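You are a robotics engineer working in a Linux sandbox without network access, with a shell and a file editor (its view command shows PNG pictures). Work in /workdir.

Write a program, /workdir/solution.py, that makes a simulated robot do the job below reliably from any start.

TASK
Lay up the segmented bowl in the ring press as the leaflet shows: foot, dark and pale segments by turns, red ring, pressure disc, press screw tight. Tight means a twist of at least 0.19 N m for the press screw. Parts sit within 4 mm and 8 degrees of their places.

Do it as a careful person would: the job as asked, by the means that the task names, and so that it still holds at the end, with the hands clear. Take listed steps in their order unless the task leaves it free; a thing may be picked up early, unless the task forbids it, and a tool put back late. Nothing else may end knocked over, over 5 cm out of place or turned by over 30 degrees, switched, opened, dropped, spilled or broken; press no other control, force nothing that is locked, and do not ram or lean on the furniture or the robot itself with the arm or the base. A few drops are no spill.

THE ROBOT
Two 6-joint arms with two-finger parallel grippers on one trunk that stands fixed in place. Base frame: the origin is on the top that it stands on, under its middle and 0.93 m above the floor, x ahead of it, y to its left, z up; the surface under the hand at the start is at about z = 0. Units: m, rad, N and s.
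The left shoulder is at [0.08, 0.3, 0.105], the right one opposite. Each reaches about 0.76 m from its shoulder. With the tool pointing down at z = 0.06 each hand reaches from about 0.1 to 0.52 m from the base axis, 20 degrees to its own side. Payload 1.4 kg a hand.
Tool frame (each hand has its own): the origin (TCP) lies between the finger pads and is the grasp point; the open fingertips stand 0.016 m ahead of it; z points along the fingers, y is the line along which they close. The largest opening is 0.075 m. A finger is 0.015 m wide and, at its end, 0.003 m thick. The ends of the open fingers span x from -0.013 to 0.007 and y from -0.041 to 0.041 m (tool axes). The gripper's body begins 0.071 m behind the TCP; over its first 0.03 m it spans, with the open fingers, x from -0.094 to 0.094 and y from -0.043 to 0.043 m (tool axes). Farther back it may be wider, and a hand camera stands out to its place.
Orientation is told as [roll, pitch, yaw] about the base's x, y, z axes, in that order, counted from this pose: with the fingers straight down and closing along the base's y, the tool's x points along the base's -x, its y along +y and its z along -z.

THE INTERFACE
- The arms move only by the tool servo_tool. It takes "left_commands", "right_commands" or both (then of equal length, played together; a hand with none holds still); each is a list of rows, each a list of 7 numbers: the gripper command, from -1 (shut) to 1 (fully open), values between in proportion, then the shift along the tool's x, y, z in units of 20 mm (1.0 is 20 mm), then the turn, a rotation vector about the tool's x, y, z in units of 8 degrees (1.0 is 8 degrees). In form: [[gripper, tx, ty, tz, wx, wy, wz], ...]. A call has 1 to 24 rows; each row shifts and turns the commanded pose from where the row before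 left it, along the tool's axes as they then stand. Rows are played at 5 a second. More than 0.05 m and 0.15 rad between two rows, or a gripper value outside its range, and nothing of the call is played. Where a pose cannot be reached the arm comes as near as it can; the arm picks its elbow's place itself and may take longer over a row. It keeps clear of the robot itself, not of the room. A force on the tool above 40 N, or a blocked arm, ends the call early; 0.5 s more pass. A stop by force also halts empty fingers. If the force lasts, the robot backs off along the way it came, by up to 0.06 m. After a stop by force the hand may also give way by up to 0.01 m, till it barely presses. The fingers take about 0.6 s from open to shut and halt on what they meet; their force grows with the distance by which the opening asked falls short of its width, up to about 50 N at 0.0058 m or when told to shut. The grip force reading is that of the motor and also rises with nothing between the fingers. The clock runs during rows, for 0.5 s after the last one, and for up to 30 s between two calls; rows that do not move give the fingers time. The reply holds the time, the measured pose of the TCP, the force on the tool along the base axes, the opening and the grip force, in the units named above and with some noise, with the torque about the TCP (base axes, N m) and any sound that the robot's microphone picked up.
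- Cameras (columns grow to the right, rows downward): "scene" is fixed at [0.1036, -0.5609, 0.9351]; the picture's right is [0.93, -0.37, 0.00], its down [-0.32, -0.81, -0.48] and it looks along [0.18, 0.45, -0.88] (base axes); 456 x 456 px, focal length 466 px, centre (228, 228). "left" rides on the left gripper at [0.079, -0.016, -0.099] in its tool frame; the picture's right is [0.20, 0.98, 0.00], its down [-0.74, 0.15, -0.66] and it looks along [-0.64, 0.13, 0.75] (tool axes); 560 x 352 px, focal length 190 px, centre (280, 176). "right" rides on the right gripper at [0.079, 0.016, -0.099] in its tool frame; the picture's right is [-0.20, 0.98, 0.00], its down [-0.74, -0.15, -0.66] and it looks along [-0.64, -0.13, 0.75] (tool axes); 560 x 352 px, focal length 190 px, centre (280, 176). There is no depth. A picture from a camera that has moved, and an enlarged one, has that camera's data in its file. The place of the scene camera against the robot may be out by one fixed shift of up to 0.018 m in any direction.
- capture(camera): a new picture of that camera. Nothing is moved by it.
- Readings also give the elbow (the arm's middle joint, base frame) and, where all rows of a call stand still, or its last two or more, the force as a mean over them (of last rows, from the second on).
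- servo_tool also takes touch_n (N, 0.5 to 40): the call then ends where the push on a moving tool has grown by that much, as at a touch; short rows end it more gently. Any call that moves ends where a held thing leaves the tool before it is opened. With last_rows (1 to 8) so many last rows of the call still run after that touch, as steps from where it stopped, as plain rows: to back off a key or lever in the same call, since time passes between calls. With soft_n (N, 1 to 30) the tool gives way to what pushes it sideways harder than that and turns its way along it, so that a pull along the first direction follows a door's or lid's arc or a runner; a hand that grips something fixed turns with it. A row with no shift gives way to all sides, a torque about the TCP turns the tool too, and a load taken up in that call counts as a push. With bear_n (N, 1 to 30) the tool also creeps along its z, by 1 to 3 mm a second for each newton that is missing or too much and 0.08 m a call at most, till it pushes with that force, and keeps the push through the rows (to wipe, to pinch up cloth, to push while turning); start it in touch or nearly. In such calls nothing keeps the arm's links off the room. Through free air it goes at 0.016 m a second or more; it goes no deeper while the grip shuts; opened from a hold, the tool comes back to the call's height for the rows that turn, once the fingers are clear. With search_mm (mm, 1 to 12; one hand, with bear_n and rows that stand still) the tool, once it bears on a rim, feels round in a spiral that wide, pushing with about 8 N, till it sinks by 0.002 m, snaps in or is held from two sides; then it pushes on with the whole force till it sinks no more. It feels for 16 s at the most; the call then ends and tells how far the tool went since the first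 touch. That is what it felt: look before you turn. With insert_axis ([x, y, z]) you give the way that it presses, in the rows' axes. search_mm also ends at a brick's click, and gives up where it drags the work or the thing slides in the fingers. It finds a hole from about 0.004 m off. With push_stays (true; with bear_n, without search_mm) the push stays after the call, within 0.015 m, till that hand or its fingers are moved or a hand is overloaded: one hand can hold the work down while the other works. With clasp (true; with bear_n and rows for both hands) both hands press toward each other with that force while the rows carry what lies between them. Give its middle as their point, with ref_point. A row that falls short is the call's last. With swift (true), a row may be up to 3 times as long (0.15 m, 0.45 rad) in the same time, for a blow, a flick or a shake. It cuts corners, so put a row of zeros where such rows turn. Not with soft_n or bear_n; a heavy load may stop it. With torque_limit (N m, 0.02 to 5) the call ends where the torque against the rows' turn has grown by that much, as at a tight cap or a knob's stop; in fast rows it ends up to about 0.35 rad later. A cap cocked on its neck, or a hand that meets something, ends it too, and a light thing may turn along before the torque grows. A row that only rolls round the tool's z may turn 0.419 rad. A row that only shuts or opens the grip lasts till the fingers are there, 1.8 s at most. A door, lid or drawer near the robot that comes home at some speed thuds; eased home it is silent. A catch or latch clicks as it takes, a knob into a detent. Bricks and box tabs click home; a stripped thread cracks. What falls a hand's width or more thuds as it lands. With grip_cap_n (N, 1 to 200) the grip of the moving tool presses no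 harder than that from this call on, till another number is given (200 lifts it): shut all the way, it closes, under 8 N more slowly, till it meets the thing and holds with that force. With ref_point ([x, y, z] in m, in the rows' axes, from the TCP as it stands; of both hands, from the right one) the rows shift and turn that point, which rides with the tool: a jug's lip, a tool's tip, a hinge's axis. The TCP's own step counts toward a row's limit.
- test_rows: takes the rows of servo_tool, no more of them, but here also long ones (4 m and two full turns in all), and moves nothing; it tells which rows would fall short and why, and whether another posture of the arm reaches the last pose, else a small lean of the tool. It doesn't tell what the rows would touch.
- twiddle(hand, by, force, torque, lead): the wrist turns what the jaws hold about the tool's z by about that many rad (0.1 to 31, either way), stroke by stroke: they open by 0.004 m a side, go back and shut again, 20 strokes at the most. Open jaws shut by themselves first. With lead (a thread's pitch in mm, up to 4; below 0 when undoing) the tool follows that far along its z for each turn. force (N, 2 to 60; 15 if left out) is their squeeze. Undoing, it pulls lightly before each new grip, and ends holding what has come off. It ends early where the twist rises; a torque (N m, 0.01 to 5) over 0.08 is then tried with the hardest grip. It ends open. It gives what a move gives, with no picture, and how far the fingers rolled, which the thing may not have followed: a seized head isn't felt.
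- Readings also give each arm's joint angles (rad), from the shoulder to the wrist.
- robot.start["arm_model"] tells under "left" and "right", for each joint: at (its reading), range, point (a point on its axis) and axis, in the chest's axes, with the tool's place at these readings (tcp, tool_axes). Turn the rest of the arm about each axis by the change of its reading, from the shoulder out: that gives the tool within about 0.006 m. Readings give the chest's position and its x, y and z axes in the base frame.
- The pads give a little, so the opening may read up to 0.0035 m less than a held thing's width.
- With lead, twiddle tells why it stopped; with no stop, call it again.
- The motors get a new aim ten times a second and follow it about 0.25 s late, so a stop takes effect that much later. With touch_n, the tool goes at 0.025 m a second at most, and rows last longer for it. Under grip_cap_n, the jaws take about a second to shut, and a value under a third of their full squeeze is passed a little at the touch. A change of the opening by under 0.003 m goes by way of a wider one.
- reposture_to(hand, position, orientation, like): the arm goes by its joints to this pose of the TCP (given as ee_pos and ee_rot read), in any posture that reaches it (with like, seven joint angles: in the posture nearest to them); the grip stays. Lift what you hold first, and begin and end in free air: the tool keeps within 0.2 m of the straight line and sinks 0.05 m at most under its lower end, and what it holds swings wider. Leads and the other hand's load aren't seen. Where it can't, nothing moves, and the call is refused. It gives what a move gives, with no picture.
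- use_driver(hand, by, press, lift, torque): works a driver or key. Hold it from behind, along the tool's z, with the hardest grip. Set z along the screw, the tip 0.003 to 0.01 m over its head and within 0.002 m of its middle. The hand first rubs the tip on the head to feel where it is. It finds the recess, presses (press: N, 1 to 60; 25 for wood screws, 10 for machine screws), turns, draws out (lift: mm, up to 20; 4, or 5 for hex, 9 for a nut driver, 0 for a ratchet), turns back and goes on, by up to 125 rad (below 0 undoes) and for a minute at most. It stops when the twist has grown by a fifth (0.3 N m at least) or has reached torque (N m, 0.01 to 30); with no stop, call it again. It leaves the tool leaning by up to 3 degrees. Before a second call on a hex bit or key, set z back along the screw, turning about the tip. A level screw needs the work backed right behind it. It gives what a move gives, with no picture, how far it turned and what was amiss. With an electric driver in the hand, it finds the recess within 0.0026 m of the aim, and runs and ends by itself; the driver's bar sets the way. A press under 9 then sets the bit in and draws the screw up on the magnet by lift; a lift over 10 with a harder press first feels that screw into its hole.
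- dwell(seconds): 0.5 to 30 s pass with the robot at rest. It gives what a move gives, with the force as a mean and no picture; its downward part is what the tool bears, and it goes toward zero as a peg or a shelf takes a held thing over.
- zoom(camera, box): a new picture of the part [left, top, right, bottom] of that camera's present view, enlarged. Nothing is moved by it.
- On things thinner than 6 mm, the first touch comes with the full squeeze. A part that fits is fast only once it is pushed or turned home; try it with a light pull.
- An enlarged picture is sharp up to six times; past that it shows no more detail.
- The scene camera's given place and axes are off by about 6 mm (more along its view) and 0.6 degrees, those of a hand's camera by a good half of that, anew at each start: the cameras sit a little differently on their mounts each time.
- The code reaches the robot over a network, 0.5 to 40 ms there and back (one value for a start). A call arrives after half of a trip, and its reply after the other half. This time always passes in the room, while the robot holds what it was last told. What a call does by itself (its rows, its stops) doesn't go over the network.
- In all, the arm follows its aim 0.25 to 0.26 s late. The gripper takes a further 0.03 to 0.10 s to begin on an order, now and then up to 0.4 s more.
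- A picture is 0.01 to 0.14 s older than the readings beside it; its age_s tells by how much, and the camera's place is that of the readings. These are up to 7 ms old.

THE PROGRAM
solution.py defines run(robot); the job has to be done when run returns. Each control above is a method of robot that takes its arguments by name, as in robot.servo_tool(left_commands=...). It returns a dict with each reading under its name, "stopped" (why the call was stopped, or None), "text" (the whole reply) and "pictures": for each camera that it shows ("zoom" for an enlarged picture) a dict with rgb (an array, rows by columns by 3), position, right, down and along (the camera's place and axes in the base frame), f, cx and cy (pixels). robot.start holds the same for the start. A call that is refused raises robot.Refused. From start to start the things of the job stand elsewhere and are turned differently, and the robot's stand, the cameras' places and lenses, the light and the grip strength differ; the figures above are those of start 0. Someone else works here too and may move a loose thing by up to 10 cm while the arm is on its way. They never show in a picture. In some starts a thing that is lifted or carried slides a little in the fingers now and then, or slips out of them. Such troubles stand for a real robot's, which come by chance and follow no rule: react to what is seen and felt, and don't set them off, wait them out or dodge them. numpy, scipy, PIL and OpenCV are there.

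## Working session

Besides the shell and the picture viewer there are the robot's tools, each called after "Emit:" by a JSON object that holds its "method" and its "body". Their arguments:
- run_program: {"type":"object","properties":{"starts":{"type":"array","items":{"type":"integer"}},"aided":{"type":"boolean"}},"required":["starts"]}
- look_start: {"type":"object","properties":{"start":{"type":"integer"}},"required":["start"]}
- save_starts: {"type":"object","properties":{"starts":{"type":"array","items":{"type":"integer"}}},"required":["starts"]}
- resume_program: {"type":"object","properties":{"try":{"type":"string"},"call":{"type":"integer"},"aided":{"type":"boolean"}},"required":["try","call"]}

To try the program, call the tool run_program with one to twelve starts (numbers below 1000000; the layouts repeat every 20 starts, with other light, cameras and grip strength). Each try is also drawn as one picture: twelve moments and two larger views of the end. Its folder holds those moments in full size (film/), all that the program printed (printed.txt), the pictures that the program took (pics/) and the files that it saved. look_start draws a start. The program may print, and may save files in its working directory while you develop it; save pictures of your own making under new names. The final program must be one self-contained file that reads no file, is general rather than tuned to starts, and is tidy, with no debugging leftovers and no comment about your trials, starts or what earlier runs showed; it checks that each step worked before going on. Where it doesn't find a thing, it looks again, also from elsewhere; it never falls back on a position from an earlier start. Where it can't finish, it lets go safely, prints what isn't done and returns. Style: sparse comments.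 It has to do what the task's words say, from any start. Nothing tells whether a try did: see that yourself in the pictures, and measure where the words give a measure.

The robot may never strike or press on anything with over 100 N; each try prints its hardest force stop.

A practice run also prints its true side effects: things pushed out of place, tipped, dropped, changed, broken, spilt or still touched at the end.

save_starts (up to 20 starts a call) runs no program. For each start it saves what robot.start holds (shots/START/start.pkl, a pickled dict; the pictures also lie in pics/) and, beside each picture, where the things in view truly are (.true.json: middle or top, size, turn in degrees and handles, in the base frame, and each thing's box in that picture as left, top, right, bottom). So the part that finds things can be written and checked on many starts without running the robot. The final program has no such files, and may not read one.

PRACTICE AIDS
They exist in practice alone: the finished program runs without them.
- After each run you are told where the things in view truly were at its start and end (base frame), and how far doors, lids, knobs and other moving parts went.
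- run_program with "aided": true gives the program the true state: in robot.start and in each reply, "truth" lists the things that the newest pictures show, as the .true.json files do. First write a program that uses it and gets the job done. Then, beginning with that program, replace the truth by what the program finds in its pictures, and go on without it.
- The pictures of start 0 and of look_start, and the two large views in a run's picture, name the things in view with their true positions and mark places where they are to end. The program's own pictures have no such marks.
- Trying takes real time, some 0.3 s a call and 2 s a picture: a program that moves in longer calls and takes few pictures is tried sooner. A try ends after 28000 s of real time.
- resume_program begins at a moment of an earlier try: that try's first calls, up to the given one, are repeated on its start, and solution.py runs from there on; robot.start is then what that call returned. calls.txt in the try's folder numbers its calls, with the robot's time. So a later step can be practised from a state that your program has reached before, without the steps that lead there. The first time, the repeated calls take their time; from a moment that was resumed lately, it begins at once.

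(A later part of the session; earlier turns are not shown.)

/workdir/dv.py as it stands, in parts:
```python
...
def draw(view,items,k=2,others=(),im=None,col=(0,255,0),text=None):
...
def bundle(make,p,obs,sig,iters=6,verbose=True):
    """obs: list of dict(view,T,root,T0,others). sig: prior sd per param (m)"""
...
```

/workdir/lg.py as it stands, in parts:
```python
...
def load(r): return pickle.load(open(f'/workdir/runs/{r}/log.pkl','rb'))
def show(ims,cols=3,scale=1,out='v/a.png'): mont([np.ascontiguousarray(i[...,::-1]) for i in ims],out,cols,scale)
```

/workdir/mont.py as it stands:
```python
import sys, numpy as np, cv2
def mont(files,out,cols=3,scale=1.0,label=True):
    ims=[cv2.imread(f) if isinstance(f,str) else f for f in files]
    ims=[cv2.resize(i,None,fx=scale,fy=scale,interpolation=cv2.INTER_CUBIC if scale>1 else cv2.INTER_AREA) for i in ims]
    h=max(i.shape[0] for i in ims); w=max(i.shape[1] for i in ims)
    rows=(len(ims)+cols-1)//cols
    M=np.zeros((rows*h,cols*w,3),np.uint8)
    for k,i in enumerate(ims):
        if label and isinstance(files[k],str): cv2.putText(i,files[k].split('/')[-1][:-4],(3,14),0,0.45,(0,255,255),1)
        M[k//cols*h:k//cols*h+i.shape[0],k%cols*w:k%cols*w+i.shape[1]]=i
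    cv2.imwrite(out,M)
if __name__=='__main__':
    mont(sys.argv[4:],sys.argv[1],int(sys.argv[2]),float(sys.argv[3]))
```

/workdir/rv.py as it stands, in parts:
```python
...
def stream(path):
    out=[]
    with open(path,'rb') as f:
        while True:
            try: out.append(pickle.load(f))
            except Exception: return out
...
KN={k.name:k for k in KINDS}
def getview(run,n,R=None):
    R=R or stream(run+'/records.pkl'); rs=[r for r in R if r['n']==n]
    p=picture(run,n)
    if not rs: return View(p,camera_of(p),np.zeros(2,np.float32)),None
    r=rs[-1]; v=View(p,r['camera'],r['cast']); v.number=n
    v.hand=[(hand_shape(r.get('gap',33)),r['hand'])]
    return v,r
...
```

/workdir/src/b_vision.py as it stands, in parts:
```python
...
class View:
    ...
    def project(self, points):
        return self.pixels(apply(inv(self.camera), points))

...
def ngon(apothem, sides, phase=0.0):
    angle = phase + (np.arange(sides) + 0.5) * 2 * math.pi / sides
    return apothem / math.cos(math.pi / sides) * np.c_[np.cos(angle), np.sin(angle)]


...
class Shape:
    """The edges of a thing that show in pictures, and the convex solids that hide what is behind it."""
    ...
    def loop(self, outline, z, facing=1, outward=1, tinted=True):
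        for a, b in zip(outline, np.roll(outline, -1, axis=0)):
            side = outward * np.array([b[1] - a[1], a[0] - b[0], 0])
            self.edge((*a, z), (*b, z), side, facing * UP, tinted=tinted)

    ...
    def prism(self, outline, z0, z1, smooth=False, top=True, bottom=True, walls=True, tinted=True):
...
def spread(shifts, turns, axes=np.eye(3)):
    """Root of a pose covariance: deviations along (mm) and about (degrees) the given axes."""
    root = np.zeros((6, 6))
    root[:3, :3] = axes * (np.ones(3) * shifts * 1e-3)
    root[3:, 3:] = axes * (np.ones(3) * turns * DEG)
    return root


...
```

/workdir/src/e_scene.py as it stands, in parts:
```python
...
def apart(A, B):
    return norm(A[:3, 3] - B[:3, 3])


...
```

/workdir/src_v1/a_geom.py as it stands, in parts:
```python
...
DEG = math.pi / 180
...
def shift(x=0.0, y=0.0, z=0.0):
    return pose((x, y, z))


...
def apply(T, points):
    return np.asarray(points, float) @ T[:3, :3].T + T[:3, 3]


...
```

```bash
cd /workdir; cat src/e_scene.py; cat sm.sh; cat rv.py; cat ed.py; tail -40 runs/016_start5/notes.txt
```

```text
# ---------------------------------------------------------------- what is known of the table

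WORK_AREA = np.array([(0.09, -0.75), (0.60, 0.65)])
RAYS = ngon(math.cos(math.pi / 24), 24)
FLIP = turn(y=math.pi)


class Part:
    def __init__(self, kind, T):
        self.kind, self.T = kind, T
        self.goal = None
        self.score = 0.0
        self.seen = None
        self.failures = 0
        self.bad_grips = set()

    @property
    def item(self):
        return self.kind.shape, self.T

    def take(self, fit, view):
        upside_down = self.kind.two_sided and fit.T[2, 2] < -0.3
        self.T, self.score, self.seen = fit.T @ FLIP if upside_down else fit.T, fit.score, view


def apart(A, B):
    return norm(A[:3, 3] - B[:3, 3])


def match_outline(view, kind, centres, lengths, cut, ground):
    """Poses of a kind whose outline fits rays cast from candidate centres in a blob, best first."""
    middle = centres.mean(axis=0)
    places = np.array([view.on_plane(middle, ground + z) for z in kind.heights])
    corners = np.einsum("hij,kj->hki", kind.rotations, kind.body.corners) + places[:, None]
    support = ((view.project(corners) - middle) @ RAYS.T).max(axis=1)
    reach = (support[:, None] / np.maximum(RAYS @ RAYS.T, 1e-3)).min(axis=2)
    millimetre = 1e-3 * view.f / norm(places[0] - view.camera[:3, 3])
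    miss = ((lengths[:, None] - reach[None]) / (1.5 * millimetre + 0.7)).astype(np.float32)
    cost = np.where(miss > 0, np.minimum(miss ** 2, 2.5), np.minimum(miss ** 2, 9) * ~cut[:, None]).mean(axis=2)
    best = cost.argmin(axis=0)
    cost = cost.min(axis=0) + 0.15 * (kind.tilts > 0.1)
    found = []
    for h in np.argsort(cost)[:40]:
        R = kind.rotations[h]
        if cost[h] < 2.0 and all(np.trace(R.T @ T[:3, :3]) < 1 + 2 * math.cos(22 * DEG) for _, T in found):
            found.append((cost[h], pose(view.on_plane(centres[best[h]], ground + kind.heights[h]), R)))
    return found


class Scene:
    def __init__(self):
        self.press = None
        self.parts = []
        xs, ys = (np.arange(low, high, 0.01) for low, high in WORK_AREA.T)
        self.cells = np.stack(np.meshgrid(xs, ys, [MAT_TOP], indexing="ij"), axis=-1)[:, :, 0]
        self.mat = np.zeros(self.cells.shape[:2], bool)

    def items(self, near=None, but=()):
        found = [part.item for part in self.parts if part not in but]
        if self.press is not None:
            found.append((PRESS, self.press))
        return [(shape, T) for shape, T in found if near is None or apart(T, near) < 0.2]

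    def of_kind(self, kind):
        return [part for part in self.parts if part.kind is kind]

    def in_work_area(self, point):
        inside = ((point[:2] > WORK_AREA[0]) & (point[:2] < WORK_AREA[1])).all()
        return inside and (self.press is None or abs(point[1] - self.press[1, 3]) < 0.58)

    def fence_guesses(self, view):
        """Poses of the press that the blue of its fence suggests."""
        points = view.on_plane(np.argwhere(view.mask("fence"))[:, ::-1], PRESS_TOP + 0.004)
        points = points[((points[:, :2] > WORK_AREA[0]) & (points[:, :2] < WORK_AREA[1])).all(axis=1), :2]
        if len(points) < 60:
            return []
        points = points[::max(1, len(points) // 400)]
        centres = (points[::4, None] + 0.067 * RAYS).reshape(-1, 2)
        off = abs(np.linalg.norm(centres[:, None] - points, axis=2) - 0.067)
        centre = centres[np.exp(-(off / 0.007) ** 2).sum(axis=1).argmax()]
        return [pose((*centre, PRESS_TOP), rot(UP * yaw * DEG)) for yaw in (0, 11, -11, 22)]

    def sight_press(self, arm, view):
        """Finds the press in the picture, and from it the camera's true pose."""
        others = [part.item for part in self.parts]
        fits = []
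        if len(arm.sightings) >= 3:
            fits.append(Fit(view, PRESS, self.press, spread(2, 1), others))
        if not fits or fits[0].cover < 0.6:
            for guess in self.fence_guesses(view):
                rough = Fit(view, PRESS, guess, spread(5, 3), others, reaches=(18, 9, 4))
                fits.append(Fit(view, PRESS, rough.T, spread(8, 5), others, reaches=(7, 4, 3)))
        least = 100 if len(arm.sightings) < 6 else 50
        fit = max(fits, key=lambda fit: fit.score * (fit.count > least), default=None)
        note("press", view.number, fit and (fit.score, fit.cover, fit.count))  # dev
        if fit is None or fit.count <= least or fit.cover < 0.5:
            return False
        if self.press is None:
            self.press = pose((*fit.T[:2, 3], PRESS_TOP), rot(UP * wrap(yaw_of(fit.T), 45 * DEG)))
        twist = yaw_of(inv(self.press) @ fit.T)
        back = turn(z=wrap(twist, 45 * DEG) - twist)
        found, axes = fit.T @ back, np.kron(np.eye(2), back[:3, :3])
        if len(arm.sightings) >= 6 and (apart(found, self.press) > 0.008 or abs(wrap(twist, 45 * DEG)) > 3 * DEG):
            if fit.cover < 0.7 or fit.count < 150:
                return False
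            self.move_press(pose((*found[:2, 3], PRESS_TOP), rot(UP * yaw_of(found))))
        note("press off", millis(inv(self.press) @ found))  # dev
        before = view.camera
        arm.calibrate(self.press, inv(before) @ found, axes.T @ fit.covariance @ axes)
        view.camera = arm.tool @ arm.mount
        view.hand = [(shape, arm.tool) for shape, _ in view.hand]
        if arm.held:
            arm.held.T = view.camera @ inv(before) @ arm.held.T
        return True

    def move_press(self, T):
        note("PRESS MOVED", millis(inv(self.press) @ T))  # dev
        for part in self.parts:
            if part.goal is not None:
                part.T = T @ inv(self.press) @ part.T
        self.press = T

    def showing(self, view, part):
        """The share of a part that the picture should show."""
        corners = part.kind.body.corners
        points = apply(part.T, 0.75 * corners + 0.25 * corners.mean(axis=0))
        local = apply(inv(view.camera), points)
        clear = view.inside(view.pixels(local), 6) & (local[:, 2] > 0.03)
        if clear.any():
            top = apply(part.T, corners)[:, 2].max()
            eye = view.camera[:3, 3]
            rise = np.clip((top - points[:, 2]) / np.maximum(eye[2] - points[:, 2], 0.01), 0, 0.5)
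            clear &= ~hidden_by(view, points + rise[:, None] * (eye - points), self.items(part.T, [part]))
        return clear.mean()

    def is_gone(self, view, part):
        """Whether the part's place shows little of its colour that other parts do not account for."""
        own = view.outline([(part.kind.body, part.T)]) & ~view.outline(view.hand)
        others = view.outline([other.item for other in self.parts if other.seen is view or other.goal], 2)
        return (view.mask(part.kind.shape.material) & own & ~others).sum() < 0.3 * own.sum()

    def observe(self, view, held=None):
        """Updates the loose parts that the picture shows, drops those that are gone and adds new ones."""
        doubtful = {}
        for part in [part for part in self.parts if part is not held and part.goal is None]:
            if view.f / apart(part.T, view.camera) < 450 or self.showing(view, part) < 0.7:
                continue
            fit = Fit(view, part.kind.shape, part.T, spread(3, 3), self.items(part.T, [part]))
            if self.convincing(view, part.kind, fit):
                part.take(fit, view)
            if part.seen is not view or fit.score < 0.62:
                doubtful[part] = fit.score if part.seen is view else 0.0
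        for material in ("red", "walnut", "foot", "hub", "maple"):
            self.detect(view, material, doubtful)
        self.find_screw_in_block(view)
        self.detect(view, "black", doubtful)
        for part in doubtful:
            if part in self.parts and part.seen is not view and self.is_gone(view, part):
                note("gone", view.number, part.kind.name, millis(part.T))  # dev
                self.parts.remove(part)
        self.map_mat(view)
        record(view, self)  # dev

    def convincing(self, view, kind, fit):
        if fit.score < (0.48 if kind in (DISC, SCREW) else 0.42) or fit.cover < 0.62 or not self.in_work_area(fit.T[:3, 3]):
            return False
        hand = view.outline(view.hand)
        inner = view.outline([(kind.body, fit.T)], -1) & ~hand
        if kind is DISC:
            plate = view.rgb[view.outline([(kind.shape, fit.T)], -1) & ~hand & ~inner]
            if not len(plate) or np.median(view.likeness(plate, "pale")) < 0.3:
                return False
        low = apply(fit.T, kind.shape.corners)[:, 2].min()
        high = 0.105 if self.press is not None and apart(fit.T, self.press) < 0.16 else 0.045
        return inner.any() and view.mask(kind.shape.material)[inner].mean() > 0.6 and -0.02 < low < high

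    @staticmethod
    def in_full_view(view, kind, fit):
        """Whether enough of a new find shows to tell it from scraps of other things."""
        points = apply(fit.T, kind.shape.corners)
        clear = view.inside(view.project(points)) & ~hidden_by(view, points, ())
        return clear.mean() >= (0.7 if kind in (DISC, SCREW) else 0.5)

    def find_screw_in_block(self, view):
        for block in self.of_kind(BLOCK):
            if block.seen is view and not any(apart(screw.T, block.T) < 0.1 for screw in self.of_kind(SCREW)):
                guesses = [block.T @ shift(z=0.077) @ turn(z=yaw * DEG) for yaw in (0, 20, 40)]
                fit = max((Fit(view, SCREW.shape, T, spread(3, (3, 3, 10)), self.items(T)) for T in guesses),
                          key=lambda fit: fit.score)
                if self.convincing(view, SCREW, fit) and self.in_full_view(view, SCREW, fit):
                    self.admit(view, SCREW, fit, {})

    def detect(self, view, material, doubtful):
        known = [part.item for part in self.parts if part not in doubtful]
        if material != "hub":
            known += [part.item for part in doubtful if part.kind is DISC]
        covered = view.outline(view.hand + known, 2)
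        contours, _ = cv2.findContours((view.mask(material) & ~covered).astype(np.uint8), cv2.RETR_EXTERNAL,
                                       cv2.CHAIN_APPROX_NONE)
        blobs = cv2.drawContours(np.zeros(covered.shape, np.uint8), contours, -1, 1, -1) * ~covered
        depth = cv2.distanceTransform(np.pad(blobs, 1), cv2.DIST_L2, 5)[1:-1, 1:-1]
        rows, columns = np.nonzero(depth > 3)
        size = np.zeros(len(rows))
        for height in (0.11, 0.03) if material == "black" else (0.03,):
            ground = view.on_plane(np.c_[columns, rows], height)
            within = ((ground[:, :2] > WORK_AREA[0]) & (ground[:, :2] < WORK_AREA[1])).all(axis=1)
            size[within] = (depth[rows, columns] * np.linalg.norm(ground - view.camera[:3, 3], axis=1) / view.f)[within]
        left = size > 0.007 + 0.002 * (material != "black")
        for _ in range(16):
            if not left.any():
                break
            peak = np.argmax(size * left)
            seed, radius = np.array([columns[peak], rows[peak]]), depth[rows[peak], columns[peak]]
            left &= np.hypot(columns - seed[0], rows - seed[1]) > 1.2 * radius
            found = self.identify(view, material, np.where(covered, 2, blobs), seed, radius, doubtful)
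            if found:
                kind, fit = found
                taken = view.outline([(kind.shape, fit.T)], 2)
                covered |= taken
                left &= ~taken[rows, columns]
                self.admit(view, kind, fit, doubtful)

    def identify(self, view, material, blobs, seed, radius, doubtful):
        """The kind and pose that best explain the blob round a seed pixel."""
        grid = np.linspace(-0.6, 0.6, 7) * radius
        centres = seed + box(grid, grid)
        steps = np.linspace(0, 4 * radius, 64)
        spots = np.round(centres[:, None, None] + RAYS[None, :, None] * steps[:, None]).astype(int) + 1
        state = np.pad(blobs, 1, constant_values=2)[np.clip(spots[..., 1], 0, view.size[1] + 1),
                                                    np.clip(spots[..., 0], 0, view.size[0] + 1)]
        state[..., -1] = 0
        ends = (state != 1).argmax(axis=2)
        cut = np.take_along_axis(state, ends[..., None], 2)[..., 0] == 2
        if cut.mean() > 0.45:
            return None
        grounds = [0.0]
        if self.press is not None and norm(view.on_plane(seed, 0.07)[:2] - self.press[:2, 3]) < 0.11:
            grounds += [PRESS_TOP - MAT_TOP + layer * COURSE for layer in range(3)]
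        best, best_score = None, 0.0
        for kind in KINDS:
            if kind.shape.material != material:
                continue
            guesses = [guess for ground in grounds for guess in
                       match_outline(view, kind, centres, steps[ends] - steps[1] / 2, cut, ground)]
            for cost, T in sorted(guesses, key=lambda guess: guess[0])[:14 if kind is SCREW else 6]:
                fit = Fit(view, kind.shape, T, spread(4, 3 if kind in (DISC, BLOCK) else 6),
                          self.items(T, list(doubtful)))
                score = fit.score - 0.04 * (8 * DEG < tilt_of(fit.T) < 70 * DEG)
                if score > best_score and self.convincing(view, kind, fit) and self.in_full_view(view, kind, fit):
                    best, best_score = (kind, fit), score
                if best_score > 0.78:
                    return best
        return best

    def admit(self, view, kind, fit, doubtful):
        """Takes a find in, unless a better one of the same spot stands against it."""
        rivals = [part for part in self.parts if part.goal is None and (
            apart(part.T, fit.T) < 0.022 or clearance(kind.body, fit.T, [(part.kind.body, part.T)]) < -0.008)]
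        if any(doubtful.get(part, 1.0 if part.seen is view else part.score - 0.05) > fit.score for part in rivals):
            return
        part = next((part for part in rivals if part.kind is kind), None) or Part(kind, fit.T)
        note("found", view.number, kind.name, millis(fit.T), fit.score, len(rivals))  # dev
        if kind.count == 1:
            rivals += [other for other in self.of_kind(kind) if other.goal is None and other.score < fit.score - 0.1]
        self.parts = [other for other in self.parts if other not in rivals] + [part]
        doubtful.pop(part, None)
        part.take(fit, view)

    def map_mat(self, view):
        local = apply(inv(view.camera), self.cells)
        pixels = view.pixels(local)
        seen = view.inside(pixels) & (local[..., 2] > 0.05)
        self.mat |= seen & (view.likeness(view.sample(pixels), "mat") > 0.5)
#!/bin/bash
grep -E "MOVE|TROUBLE|seat|no move|stopped|missing|blocked|^gap|PRESS MOVED|NOTE" runs/$1/notes.txt | sed -E 's/ segment at//; s/ degrees//' | cut -c1-${2:-130}
"""rv.py run n1 n2 ... : draw the recorded model on pictures"""
from dv import *
import sys,os
from PIL import Image
def stream(path):
    out=[]
    with open(path,'rb') as f:
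        while True:
            try: out.append(pickle.load(f))
            except Exception: return out
def rundir(r):
    g=sorted(glob.glob('/workdir/runs/*%s'%r)); return g[-1]
_P={}
def picture(run,n):
    if run not in _P: _P[run]=dict(zip([c+1 for c,name,_,_ in stream(run+'/replies.pkl') if name in('capture','zoom')],sorted((f for f in glob.glob(run+'/pics/*.png') if int(os.path.basename(f).split('_')[0])>0),key=lambda f:int(os.path.basename(f).split('_')[0]))))
    f=_P[run][n]; j=json.load(open(f[:-3]+'json'))
    return dict(rgb=np.array(Image.open(f).convert('RGB')),**{k:j[k] for k in j if k!='rgb'})
KN={k.name:k for k in KINDS}
def getview(run,n,R=None):
    R=R or stream(run+'/records.pkl'); rs=[r for r in R if r['n']==n]
    p=picture(run,n)
    if not rs: return View(p,camera_of(p),np.zeros(2,np.float32)),None
    r=rs[-1]; v=View(p,r['camera'],r['cast']); v.number=n
    v.hand=[(hand_shape(r.get('gap',33)),r['hand'])]
    return v,r
def overlay(run,n,R=None,k=2):
    v,r=getview(run,n,R); im=draw(v,[],k,text=str(n))
    if r is None: return im
    items=[(KN[a].shape,T) for a,T,_,_ in r['parts']]+([(PRESS,r['press'])] if r['press'] is not None else [])
    for it,seen in zip(items,[p[2] for p in r['parts']]+[None]):
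        draw(v,[it],k,[o for o in items if o is not it],im,(0,255,0) if seen else (0,255,255) if seen is None else (255,255,0))
    return im
if __name__=='__main__':
    run=rundir(sys.argv[1]); R=stream(run+'/records.pkl'); ns=[int(a) for a in sys.argv[2:]]
    show([overlay(run,n,R) for n in ns],2 if len(ns)<=4 else 3,0.7 if len(ns)<=4 else 0.47)

def sub(p,a,b):
    p='/workdir/src/'+p; s=open(p).read(); assert s.count(a)==1,(p,a,s.count(a)); open(p,'w').write(s.replace(a,b))
def between(p,a,b,new):
    p='/workdir/src/'+p; s=open(p).read(); i=s.index(a); j=s.index(b,i) if b else len(s); open(p,'w').write(s[:i]+new+s[j:])
hold 727 0.498 0.684 [0.6 -0.3 1.1 -0.1 -0.1 0.1] gap 0.0365
in hand [0.6 -0.3 1.1 -0.1 -0.1 0.1]
route 0.14 0.00497 (0.03 0.03)
hold 729 0.529 0.763 [-0.0 -0.0 0.0 0.1 0.1 -0.1] gap 0.0365
press 729 (0.623 0.887 133)
press off [0.1 0.9 0.5 0.1 0.2 0.1]
hold 731 0.571 0.763 [-0.0 0.0 0.0 -0.1 -0.1 -0.0] gap 0.0365
press 731 (0.631 0.902 123)
press off [0.1 -0.6 -0.2 -0.2 -0.0 -0.1]
steer [0.7 0.5 -1.4 0.2 0.0 0.3]
   tries 4 [-0.4 -0.1 -0.1 -0.0 0.1 -0.1]
hold 737 0.576 0.781 [0.0 0.0 -0.0 -0.0 -0.1 0.1] gap 0.0365
press 737 (0.628 0.865 126)
press off [-0.2 -0.7 -0.1 -0.0 0.0 -0.1]
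steer [0.1 0.3 -0.1 -0.1 -0.1 0.1]
   tries 0 [0.1 0.3 -0.1 -0.1 -0.1 0.1]
hold 739 0.598 0.789 [-0.0 -0.0 0.0 0.1 0.2 0.0] gap 0.0365
press 739 (0.642 0.892 120)
press off [0.3 -0.1 -0.3 0.0 0.1 -0.1]
seat [0.6 0.2 -0.8 0.0 -0.1 0.1] (-1.9 0.6 -0.7)
press 743 (0.602 0.866 134)
press off [-0.4 0.3 0.2 0.1 -0.0 0.1]
   laid 743 red segment at 202.5 degrees 0.885 48 [0.7 1.0 -1.1 -1.9 1.5 -0.3]
   laid 743 red segment at 247.5 degrees 0.867 42 [1.8 0.5 -0.5 0.1 -0.4 0.2]
   laid 743 red segment at 112.5 degrees 0.898 36 [0.6 0.4 -0.5 -1.1 -0.2 -0.1]
   laid 743 pressure disc 0.603 134 [0.6 0.3 -1.2 -0.1 -0.1 0.4]
CHECKPOINT 18 call 742 t 544 cpu 48.3
MOVE 544 742 press screw right [485.0 43.5 112.1 -0.1 -0.2 27.9] 1 2 False
route 0.17 0.002 (0.0139 0.0143)
near 747 0.538 0.847 [-3.0 -1.3 1.5 0.7 2.3 1.6]
near 750 0.564 0.86 [-1.5 0.6 0.1 -0.2 -1.1 2.7]
grasp off [0.1 -0.2 0.1 0.3 0.0 0.1]
hold 754 0.567 0.883 [-2.2 0.6 0.1 -0.3 1.1 0.5] gap 0.0431
in hand [-2.2 0.6 0.1 -0.3 1.1 0.5]
route 0 0.002 (0.0109 0.03)
hold 756 0.524 0.846 [0.8 -0.1 -0.3 -0.4 -0.7 0.7] gap 0.0432
press 756 (0 0 0)
hold 758 0.533 0.865 [1.2 -0.3 -0.3 0.1 -0.3 2.7] gap 0.0432
press 758 (0 0 0)
TROUBLE the press cannot be made out
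```

```bash
cd /workdir; python rv.py 016_start5 750 754 756 758; ls runs/016_start5; tail -5 runs/016_start5/calls.txt; grep -n "" runs/016_start5/calls.txt | sed -n 738,748p | cut -c1-150
```

```text
calls.txt
check00.pkl
check01.pkl
check02.pkl
check03.pkl
check04.pkl
check05.pkl
check06.pkl
check07.pkl
check08.pkl
check09.pkl
check10.pkl
check11.pkl
check12.pkl
check13.pkl
check14.pkl
check15.pkl
check16.pkl
check17.pkl
check18.pkl
film
film.png
notes.txt
pics
printed.txt
records.pkl
replies.pkl
solution.py
754 557.4 s servo_tool
755 557.4 s zoom
756 558.7 s servo_tool
757 558.8 s zoom
758 560.2 s servo_tool
738:738 540.8 s zoom
739:739 541.5 s servo_tool
740:740 542.5 s servo_tool
741:741 544.2 s servo_tool
742:742 544.2 s zoom
743:743 546.9 s servo_tool
744:744 546.9 s capture
745:745 548.2 s servo_tool
746:746 548.2 s zoom
747:747 549.2 s servo_tool
748:748 550.6 s servo_tool
```

View /workdir/v/a.png

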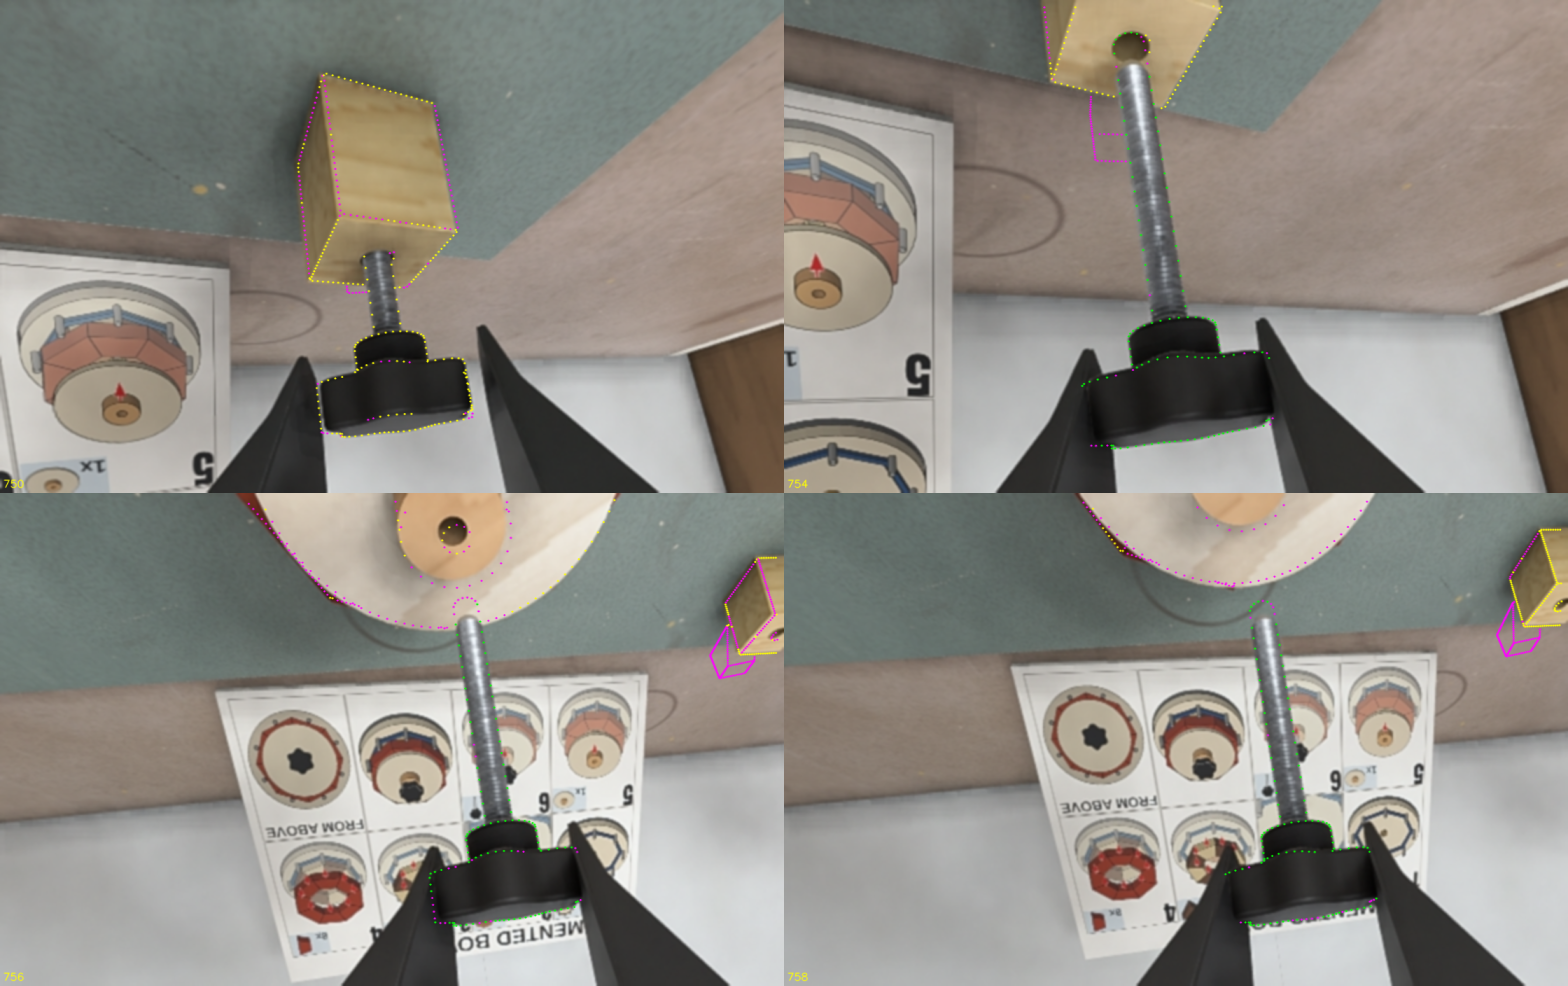

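```bash
cd /workdir; cat t27.py; cat dv.py; grep -n "disc" runs/016_start5/notes.txt | head -20; grep -n -A25 "MOVE.*disc" runs/016_start5/notes.txt | cut -c1-120
```

```text
from rv import *
def seg(mat):
    def make(p):
        k=math.tan(22.5*DEG); h=p['w']/2
        a=(p['mid']-h)*k-p['ia']; b=(p['mid']+h)*k-p['ib']
        return Shape(mat).prism(np.array([(-a,-h),(a,-h),(b,h),(-b,h)]),-0.0125+p['bot'],0.0125-p['top'])
    return make
for name,mid,w in(('red',.058,.032),('maple',.0455,.033),('walnut',.0455,.033)):
  for dmax in (0.24,0.4):
    obs=[]
    for run in sorted(glob.glob('/workdir/runs/015*')):
        R=stream(run+'/records.pkl')
        for r in R:
            for nm,T,seen,sc in r['parts']:
                if nm==name and seen and tilt_of(T)<0.08 and sc>0.6 and 0.25<T[0,3]<0.55 and abs(T[1,3]-r['press'][1,3])<0.33 and apart(T,r['press'])>0.11 and abs(T[2,3]-0.022)<0.008 and apart(T,r['camera'])<dmax:
                    v,_=getview(run,r['n'],R); c=r['camera'][:3,3]
                    P=c+(T[:3,3]-c)*(0.0245-c[2])/(T[2,3]-c[2]); T0=pose(P,rot(UP*yaw_of(T)))
                    obs.append(dict(view=v,T=T0,T0=T0,root=spread((3,3,0.5),(0.5,0.5,3)),others=[(KN[a].shape,U) for a,U,_,_ in r['parts'] if U is not T]))
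    print(name,dmax,len(obs),end=' ')
    bundle(seg(name),dict(mid=mid,w=w,ia=0,ib=0,top=0,bot=0),obs,dict(mid=0,bot=0,w=.001,ia=.001,ib=.001,top=.001))
import glob,pickle,time,json
from mont import mont
exec(open('/workdir/src/a_geom.py').read())
for _f in sorted(glob.glob('/workdir/src/[b-y]*.py')): exec(compile(open(_f).read(),_f,'exec'))
np.set_printoptions(precision=1,suppress=True,linewidth=230)
def load(r): return pickle.load(open(f'/workdir/runs/{r}/log.pkl','rb'))
def show(ims,cols=3,scale=1,out='/workdir/v/a.png'): mont([np.ascontiguousarray(i[...,::-1]) for i in ims],out,cols,scale)
def draw(view,items,k=2,others=(),im=None,col=(0,255,0),text=None):
    if im is None: im=cv2.resize(np.clip(view.rgb,0,255).astype(np.uint8),None,fx=k,fy=k,interpolation=cv2.INTER_CUBIC)
    for sh,T in items:
        e=Edges(view,sh,T,others,3)
        if not e.count: continue
        w,_=e.support(np.zeros(e.count),0.9)
        for p,ww in zip(e.pixels,w):
            cv2.circle(im,tuple(np.round(((p+0.5)*k-0.5)*16).astype(int)),14,col if ww>0.15 else (255,0,255),-1,cv2.LINE_AA,4)
    if text: cv2.putText(im,text,(4,im.shape[0]-8),0,0.5,(255,255,0),1,cv2.LINE_AA)
    return im
def mmdeg(T): t=twist_of(T); return np.r_[t[:3]*1000,t[3:]/DEG]
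from scipy.spatial import cKDTree
def bundle(make,p,obs,sig,iters=6,verbose=True):
    """obs: list of dict(view,T,root,T0,others). sig: prior sd per param (m)"""
    keys=[k for k in p if sig.get(k,0.003)>0]; p0=dict(p)
    for it in range(iters):
        sh=make(p); tree=cKDTree(sh.samples[:,:3]+1e-5*sh.samples[:,6:9])
        D=[]
        for k in keys:
            s2=make({**p,k:p[k]+1e-7}); D.append((s2.samples[:,:3]-sh.samples[:,:3])/1e-7)
        D=np.array(D)
        H=np.diag([1/sig.get(k,0.003)**2 for k in keys]); g=H@np.array([p0[k]-p[k] for k in keys]); sc=[]
        for o in obs:
            f=Fit(o['view'],sh,o.get('T0',o['T']),o['root'],o.get('others',()),reaches=(5,3),start=o['T']); o['T']=f.T; o['fit']=f; sc.append(f.score)
            if f.cover<0.4: continue
            e=Edges(o['view'],sh,f.T,o.get('others',()),5)
            idx=tree.query(e.points)[1]
            Jp=np.einsum('kni,ni->nk',D[:,idx],e.slope[:,:3])
            w,t=e.support(np.zeros(e.count),max(1.0,3-it*0.6)); w=w*2
            A=e.slope.T*w@e.slope+np.linalg.inv(o['root']@o['root'].T); B=e.slope.T*w@Jp
            H+=Jp.T*w@Jp-B.T@np.linalg.solve(A,B); g+=Jp.T*w@t-B.T@np.linalg.solve(A,e.slope.T*w@t+np.linalg.inv(o['root']@o['root'].T)@twist_of(inv(f.T)@o.get('T0',f.T)))
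        dp=np.linalg.solve(H,g); p={**p,**{k:p[k]+d for k,d in zip(keys,dp)}}
    sd=np.sqrt(np.diag(np.linalg.inv(H)))
    if verbose: print('score %.3f'%np.mean(sc),' '.join('%s=%.2f(%.2f)'%(k,p[k]*1e3,s*1e3) for k,s in zip(keys,sd)))
    return p
52:found 38 disc [474.7 -427.3 37.5 -1.4 -3.3 -0.3] 0.668 0
300:found 236 disc [125.7 -704.6 29.8 7.8 0.6 0.0] 0.489 0
301:found 236 disc [239.5 -708.0 29.2 8.1 0.1 -0.1] 0.54 0
302:found 236 disc [395.4 -705.6 29.7 8.2 -0.4 -0.1] 0.543 0
323:found 294 disc [360.8 -745.8 31.1 11.1 -0.1 0.1] 0.575 0
373:found 336 disc [211.1 -697.1 40.5 10.1 0.2 -0.0] 0.567 1
471:gone 452 disc [211.1 -697.1 40.5 10.1 0.2 -0.0]
634:found 612 disc [478.4 -430.3 32.7 -1.0 -4.6 0.4] 0.592 1
635:gone 612 disc [395.4 -705.6 29.7 8.2 -0.4 -0.1]
636:gone 612 disc [360.8 -745.8 31.1 11.1 -0.1 0.1]
805:MOVE 522 716 pressure disc right [474.5 -428.5 37.8 2.8 -4.2 1.0] 163 0.933 False
807:found 719 disc [475.7 -427.6 38.7 -0.6 -2.6 -0.0] 0.584 1
836:   laid 743 pressure disc 0.603 134 [0.6 0.3 -1.2 -0.1 -0.1 0.4]
805:MOVE 522 716 pressure disc right [474.5 -428.5 37.8 2.8 -4.2 1.0] 163 0.933 False
806-route 0.11 0.002 (0.0156 0.0265)
807-found 719 disc [475.7 -427.6 38.7 -0.6 -2.6 -0.0] 0.584 1
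808-near 721 0.586 0.756 [2.1 0.3 1.6 0.6 2.4 0.1]
809-near 724 0.574 0.76 [-0.6 -1.2 -0.5 0.2 0.1 0.3]
810-grasp off [1.1 0.7 1.1 0.1 0.1 0.3]
811-hold 727 0.498 0.684 [0.6 -0.3 1.1 -0.1 -0.1 0.1] gap 0.0365
812-in hand [0.6 -0.3 1.1 -0.1 -0.1 0.1]
813-route 0.14 0.00497 (0.03 0.03)
814-hold 729 0.529 0.763 [-0.0 -0.0 0.0 0.1 0.1 -0.1] gap 0.0365
815-press 729 (0.623 0.887 133)
816-press off [0.1 0.9 0.5 0.1 0.2 0.1]
817-hold 731 0.571 0.763 [-0.0 0.0 0.0 -0.1 -0.1 -0.0] gap 0.0365
818-press 731 (0.631 0.902 123)
819-press off [0.1 -0.6 -0.2 -0.2 -0.0 -0.1]
820-steer [0.7 0.5 -1.4 0.2 0.0 0.3]
821-   tries 4 [-0.4 -0.1 -0.1 -0.0 0.1 -0.1]
822-hold 737 0.576 0.781 [0.0 0.0 -0.0 -0.0 -0.1 0.1] gap 0.0365
823-press 737 (0.628 0.865 126)
824-press off [-0.2 -0.7 -0.1 -0.0 0.0 -0.1]
825-steer [0.1 0.3 -0.1 -0.1 -0.1 0.1]
826-   tries 0 [0.1 0.3 -0.1 -0.1 -0.1 0.1]
827-hold 739 0.598 0.789 [-0.0 -0.0 0.0 0.1 0.2 0.0] gap 0.0365
828-press 739 (0.642 0.892 120)
829-press off [0.3 -0.1 -0.3 0.0 0.1 -0.1]
830-seat [0.6 0.2 -0.8 0.0 -0.1 0.1] (-1.9 0.6 -0.7)
```

```bash
cd /workdir; python rv.py 016_start5 719 724 731 743; python - <<'E'
import glob,json
for f in sorted(glob.glob('/workdir/shots/*/pics/*.true.json'))[:60]:
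    j=json.load(open(f))
    L=j if isinstance(j,list) else j.get('things',j)
    for t in L:
        s=json.dumps(t)
        if 'screw' in s or 'disc' in s: print(f[-40:],s[:260])
E
```

```text
/workdir/shots/8/pics/000_left.true.json {"name": "pressure disc", "centre": [0.443, -0.22, 0.029], "size": [0.136, 0.136, 0.034], "yaw": -90.0, "tilt": 0, "foot_top_z": [0.012, 0.046]}
workdir/shots/8/pics/000_right.true.json {"name": "pressure disc", "centre": [0.443, -0.22, 0.029], "size": [0.136, 0.136, 0.034], "yaw": -90.0, "tilt": 0, "foot_top_z": [0.012, 0.046], "box": [301, 83, 430, 195]}
workdir/shots/8/pics/000_scene.true.json {"name": "pressure disc", "centre": [0.443, -0.22, 0.029], "size": [0.136, 0.136, 0.034], "yaw": -90.0, "tilt": 0, "foot_top_z": [0.012, 0.046], "box": [305, 225, 375, 283]}
```

View /workdir/v/a.png

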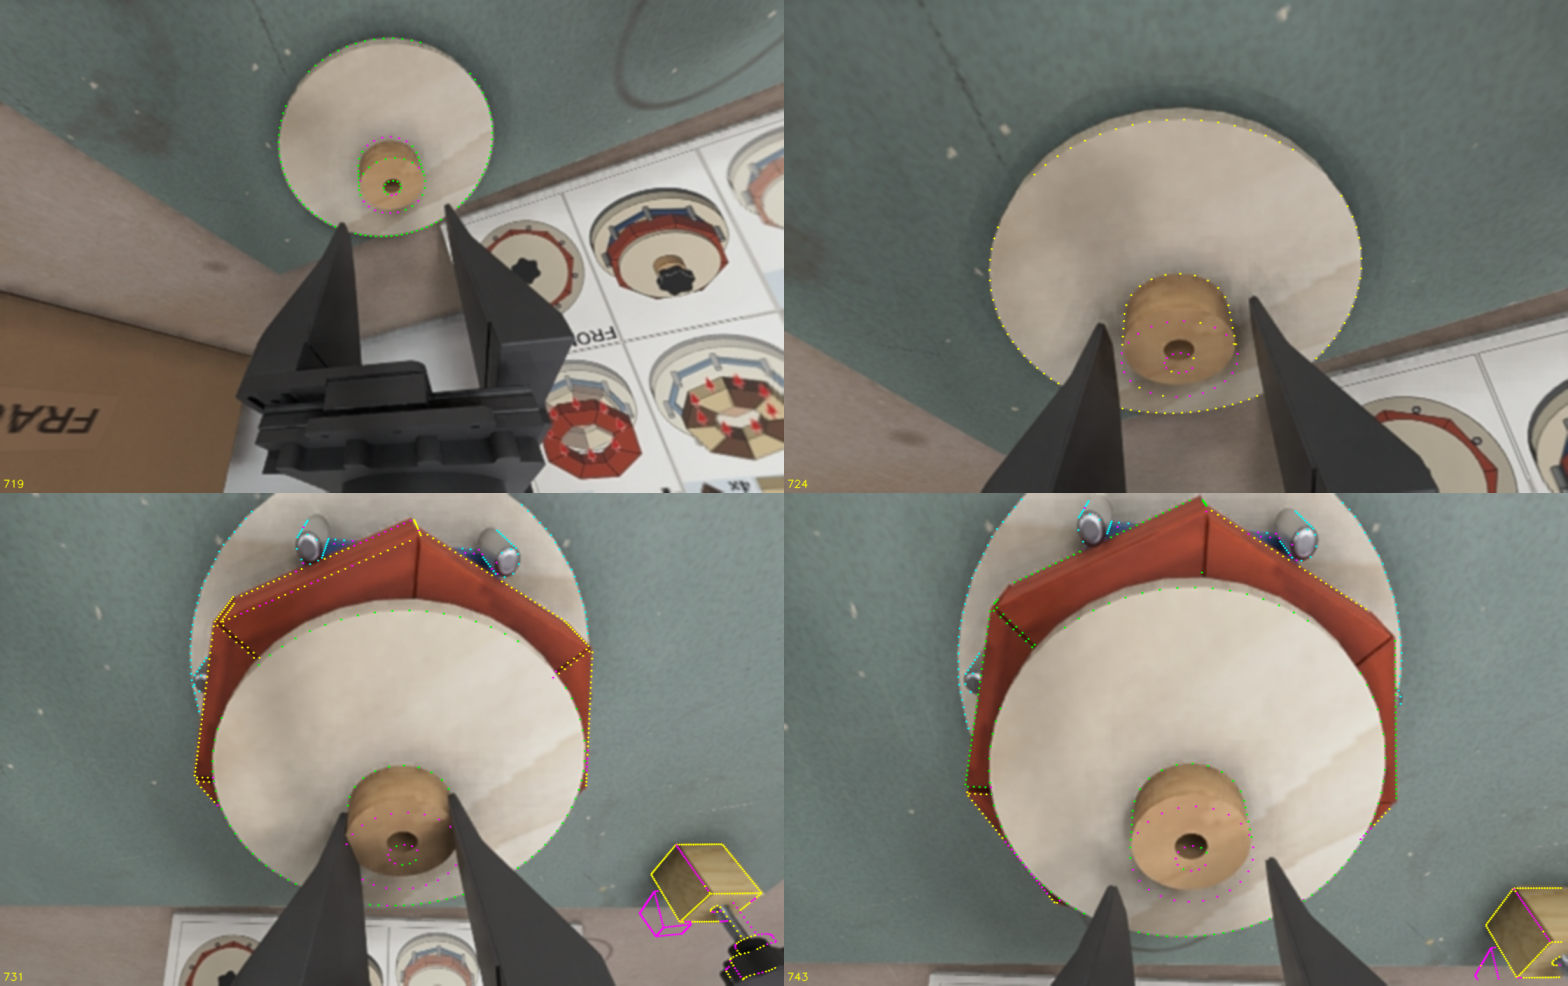

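```bash
cd /workdir; cat > t30.py <<'E'
from rv import *
def make(p):
    s=Shape("hub",0.003)
    s.prism(ngon(p['hr'],24),0,p['hh'],smooth=True)
    s.loop(ngon(p['hole'],12),p['hh'],outward=-1,tinted=False)
    s.prism(ngon(p['pr'],48),-p['pt'],0,walls=False,tinted=False)
    return s
obs=[]
for run in sorted(glob.glob('/workdir/runs/01[56]*')):
    R=stream(run+'/records.pkl')
    for r in R:
        for nm,T,seen,sc in r['parts']:
            if nm=='disc' and (seen or r['n'] in(721,724,756)) and sc>0.49 and abs(T[1,3])<0.5 and apart(T,r['camera'])<0.3:
                v,_=getview(run,r['n'],R); T0=T@shift(z=-0.012)
                obs.append(dict(view=v,T=T0,T0=T0,root=spread((3,3,3),(1.5,1.5,1)),others=[]))
print(len(obs))
for hh in (0.017,0.02):
    p=bundle(make,dict(hr=.0195,hh=hh,hole=.005,pr=.068,pt=.010),obs,dict(pr=0,hh=.004,pt=.004),iters=8)
show([draw(o['view'],[(make(p),o['T'])],2) for o in obs[-6:]],3,0.47)
E
python t30.py
```

```text
20
score 0.666 hr=19.93(0.02) hh=17.97(0.04) hole=5.34(0.04) pt=8.98(0.07)
score 0.668 hr=19.93(0.02) hh=17.98(0.04) hole=5.34(0.04) pt=9.00(0.07)
```

View /workdir/v/a.png

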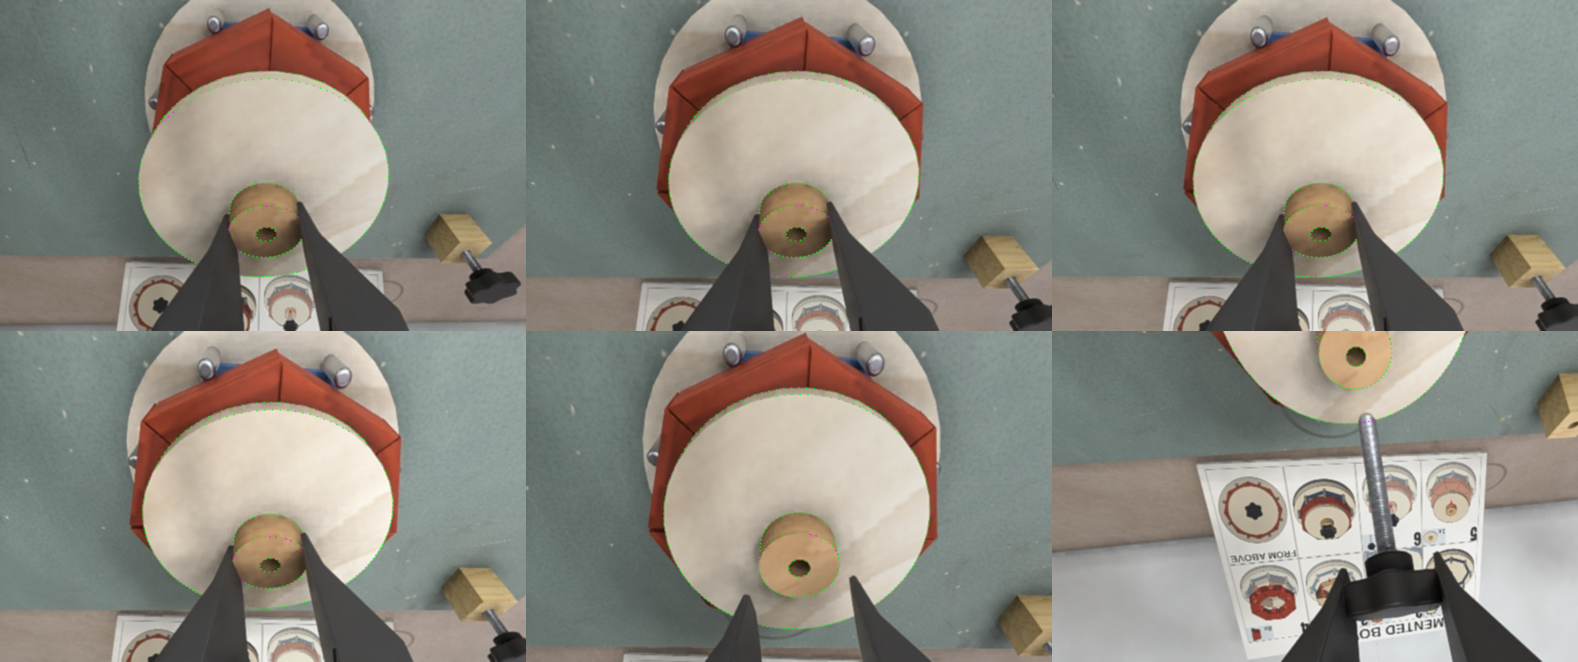

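```bash
cd /workdir; cat > t31.py <<'E'
from rv import *
def make(p):
    angle = np.arange(72) * 5 * DEG
    star = (p['r'] + p['a'] * np.cos(6 * angle)+p['b']*np.cos(12*angle))[:, None] * np.c_[np.cos(angle), np.sin(angle)]
    s = Shape("black",0.0031).prism(star, -p['k'], p['k'], smooth=True)
    s.prism(ngon(p['br'], 16), -p['bz'], -p['k'], smooth=True, top=False)
    s.prism(ngon(p['sr'], 16), -p['L']+0.003, -p['bz'], smooth=True, top=False, bottom=False,tinted=False)
    s.loop(ngon(p['sr']*0.6,8),-p['L'],-1,tinted=False)
    return s
run='/workdir/runs/016_start5'; R=stream(run+'/records.pkl')
obs=[]
for r in R:
    for nm,T,seen,sc in r['parts']:
        if nm=='screw' and r['n'] in(745,747,750,754,756,758) and T[2,3]>0.08:
            v,_=getview(run,r['n'],R)
            obs.append(dict(view=v,T=T,T0=T,root=spread((3,3,3),(1.5,1.5,4)),others=[(KN[a].shape,U) for a,U,_,_ in r['parts'] if a=='block']))
print(len(obs))
for L in(0.088,0.091,0.094):
    p=bundle(make,dict(r=.0218,a=.0027,b=0,k=.007,br=.011,bz=.019,sr=.0042,L=L),obs,dict(r=0.0003,L=.005,b=.001),iters=6)
ims=[]
for o in obs[-4:]:
    im=draw(o['view'],[(make(p),o['T'])],3,o['others']); c=(o['view'].project(apply(o['T'],[(0,0,-0.04)]))[0]*3).astype(int)
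    ims.append(np.pad(im,((500,500),(500,500),(0,0)))[c[1]+500-450:c[1]+500+450,c[0]+500-200:c[0]+500+200])
show(ims,4,1)
E
python t31.py
```

```text
6
score 0.595 r=21.81(0.17) a=2.02(0.06) b=0.27(0.08) k=7.02(0.07) br=11.09(0.10) bz=18.73(0.16) sr=4.44(0.04) L=91.65(0.78)
score 0.592 r=21.86(0.17) a=2.02(0.06) b=0.30(0.08) k=7.05(0.07) br=11.08(0.10) bz=18.73(0.16) sr=4.43(0.04) L=93.22(0.81)
score 0.599 r=21.82(0.17) a=2.01(0.06) b=0.33(0.08) k=7.04(0.06) br=11.10(0.10) bz=18.75(0.16) sr=4.44(0.04) L=94.54(0.80)
```

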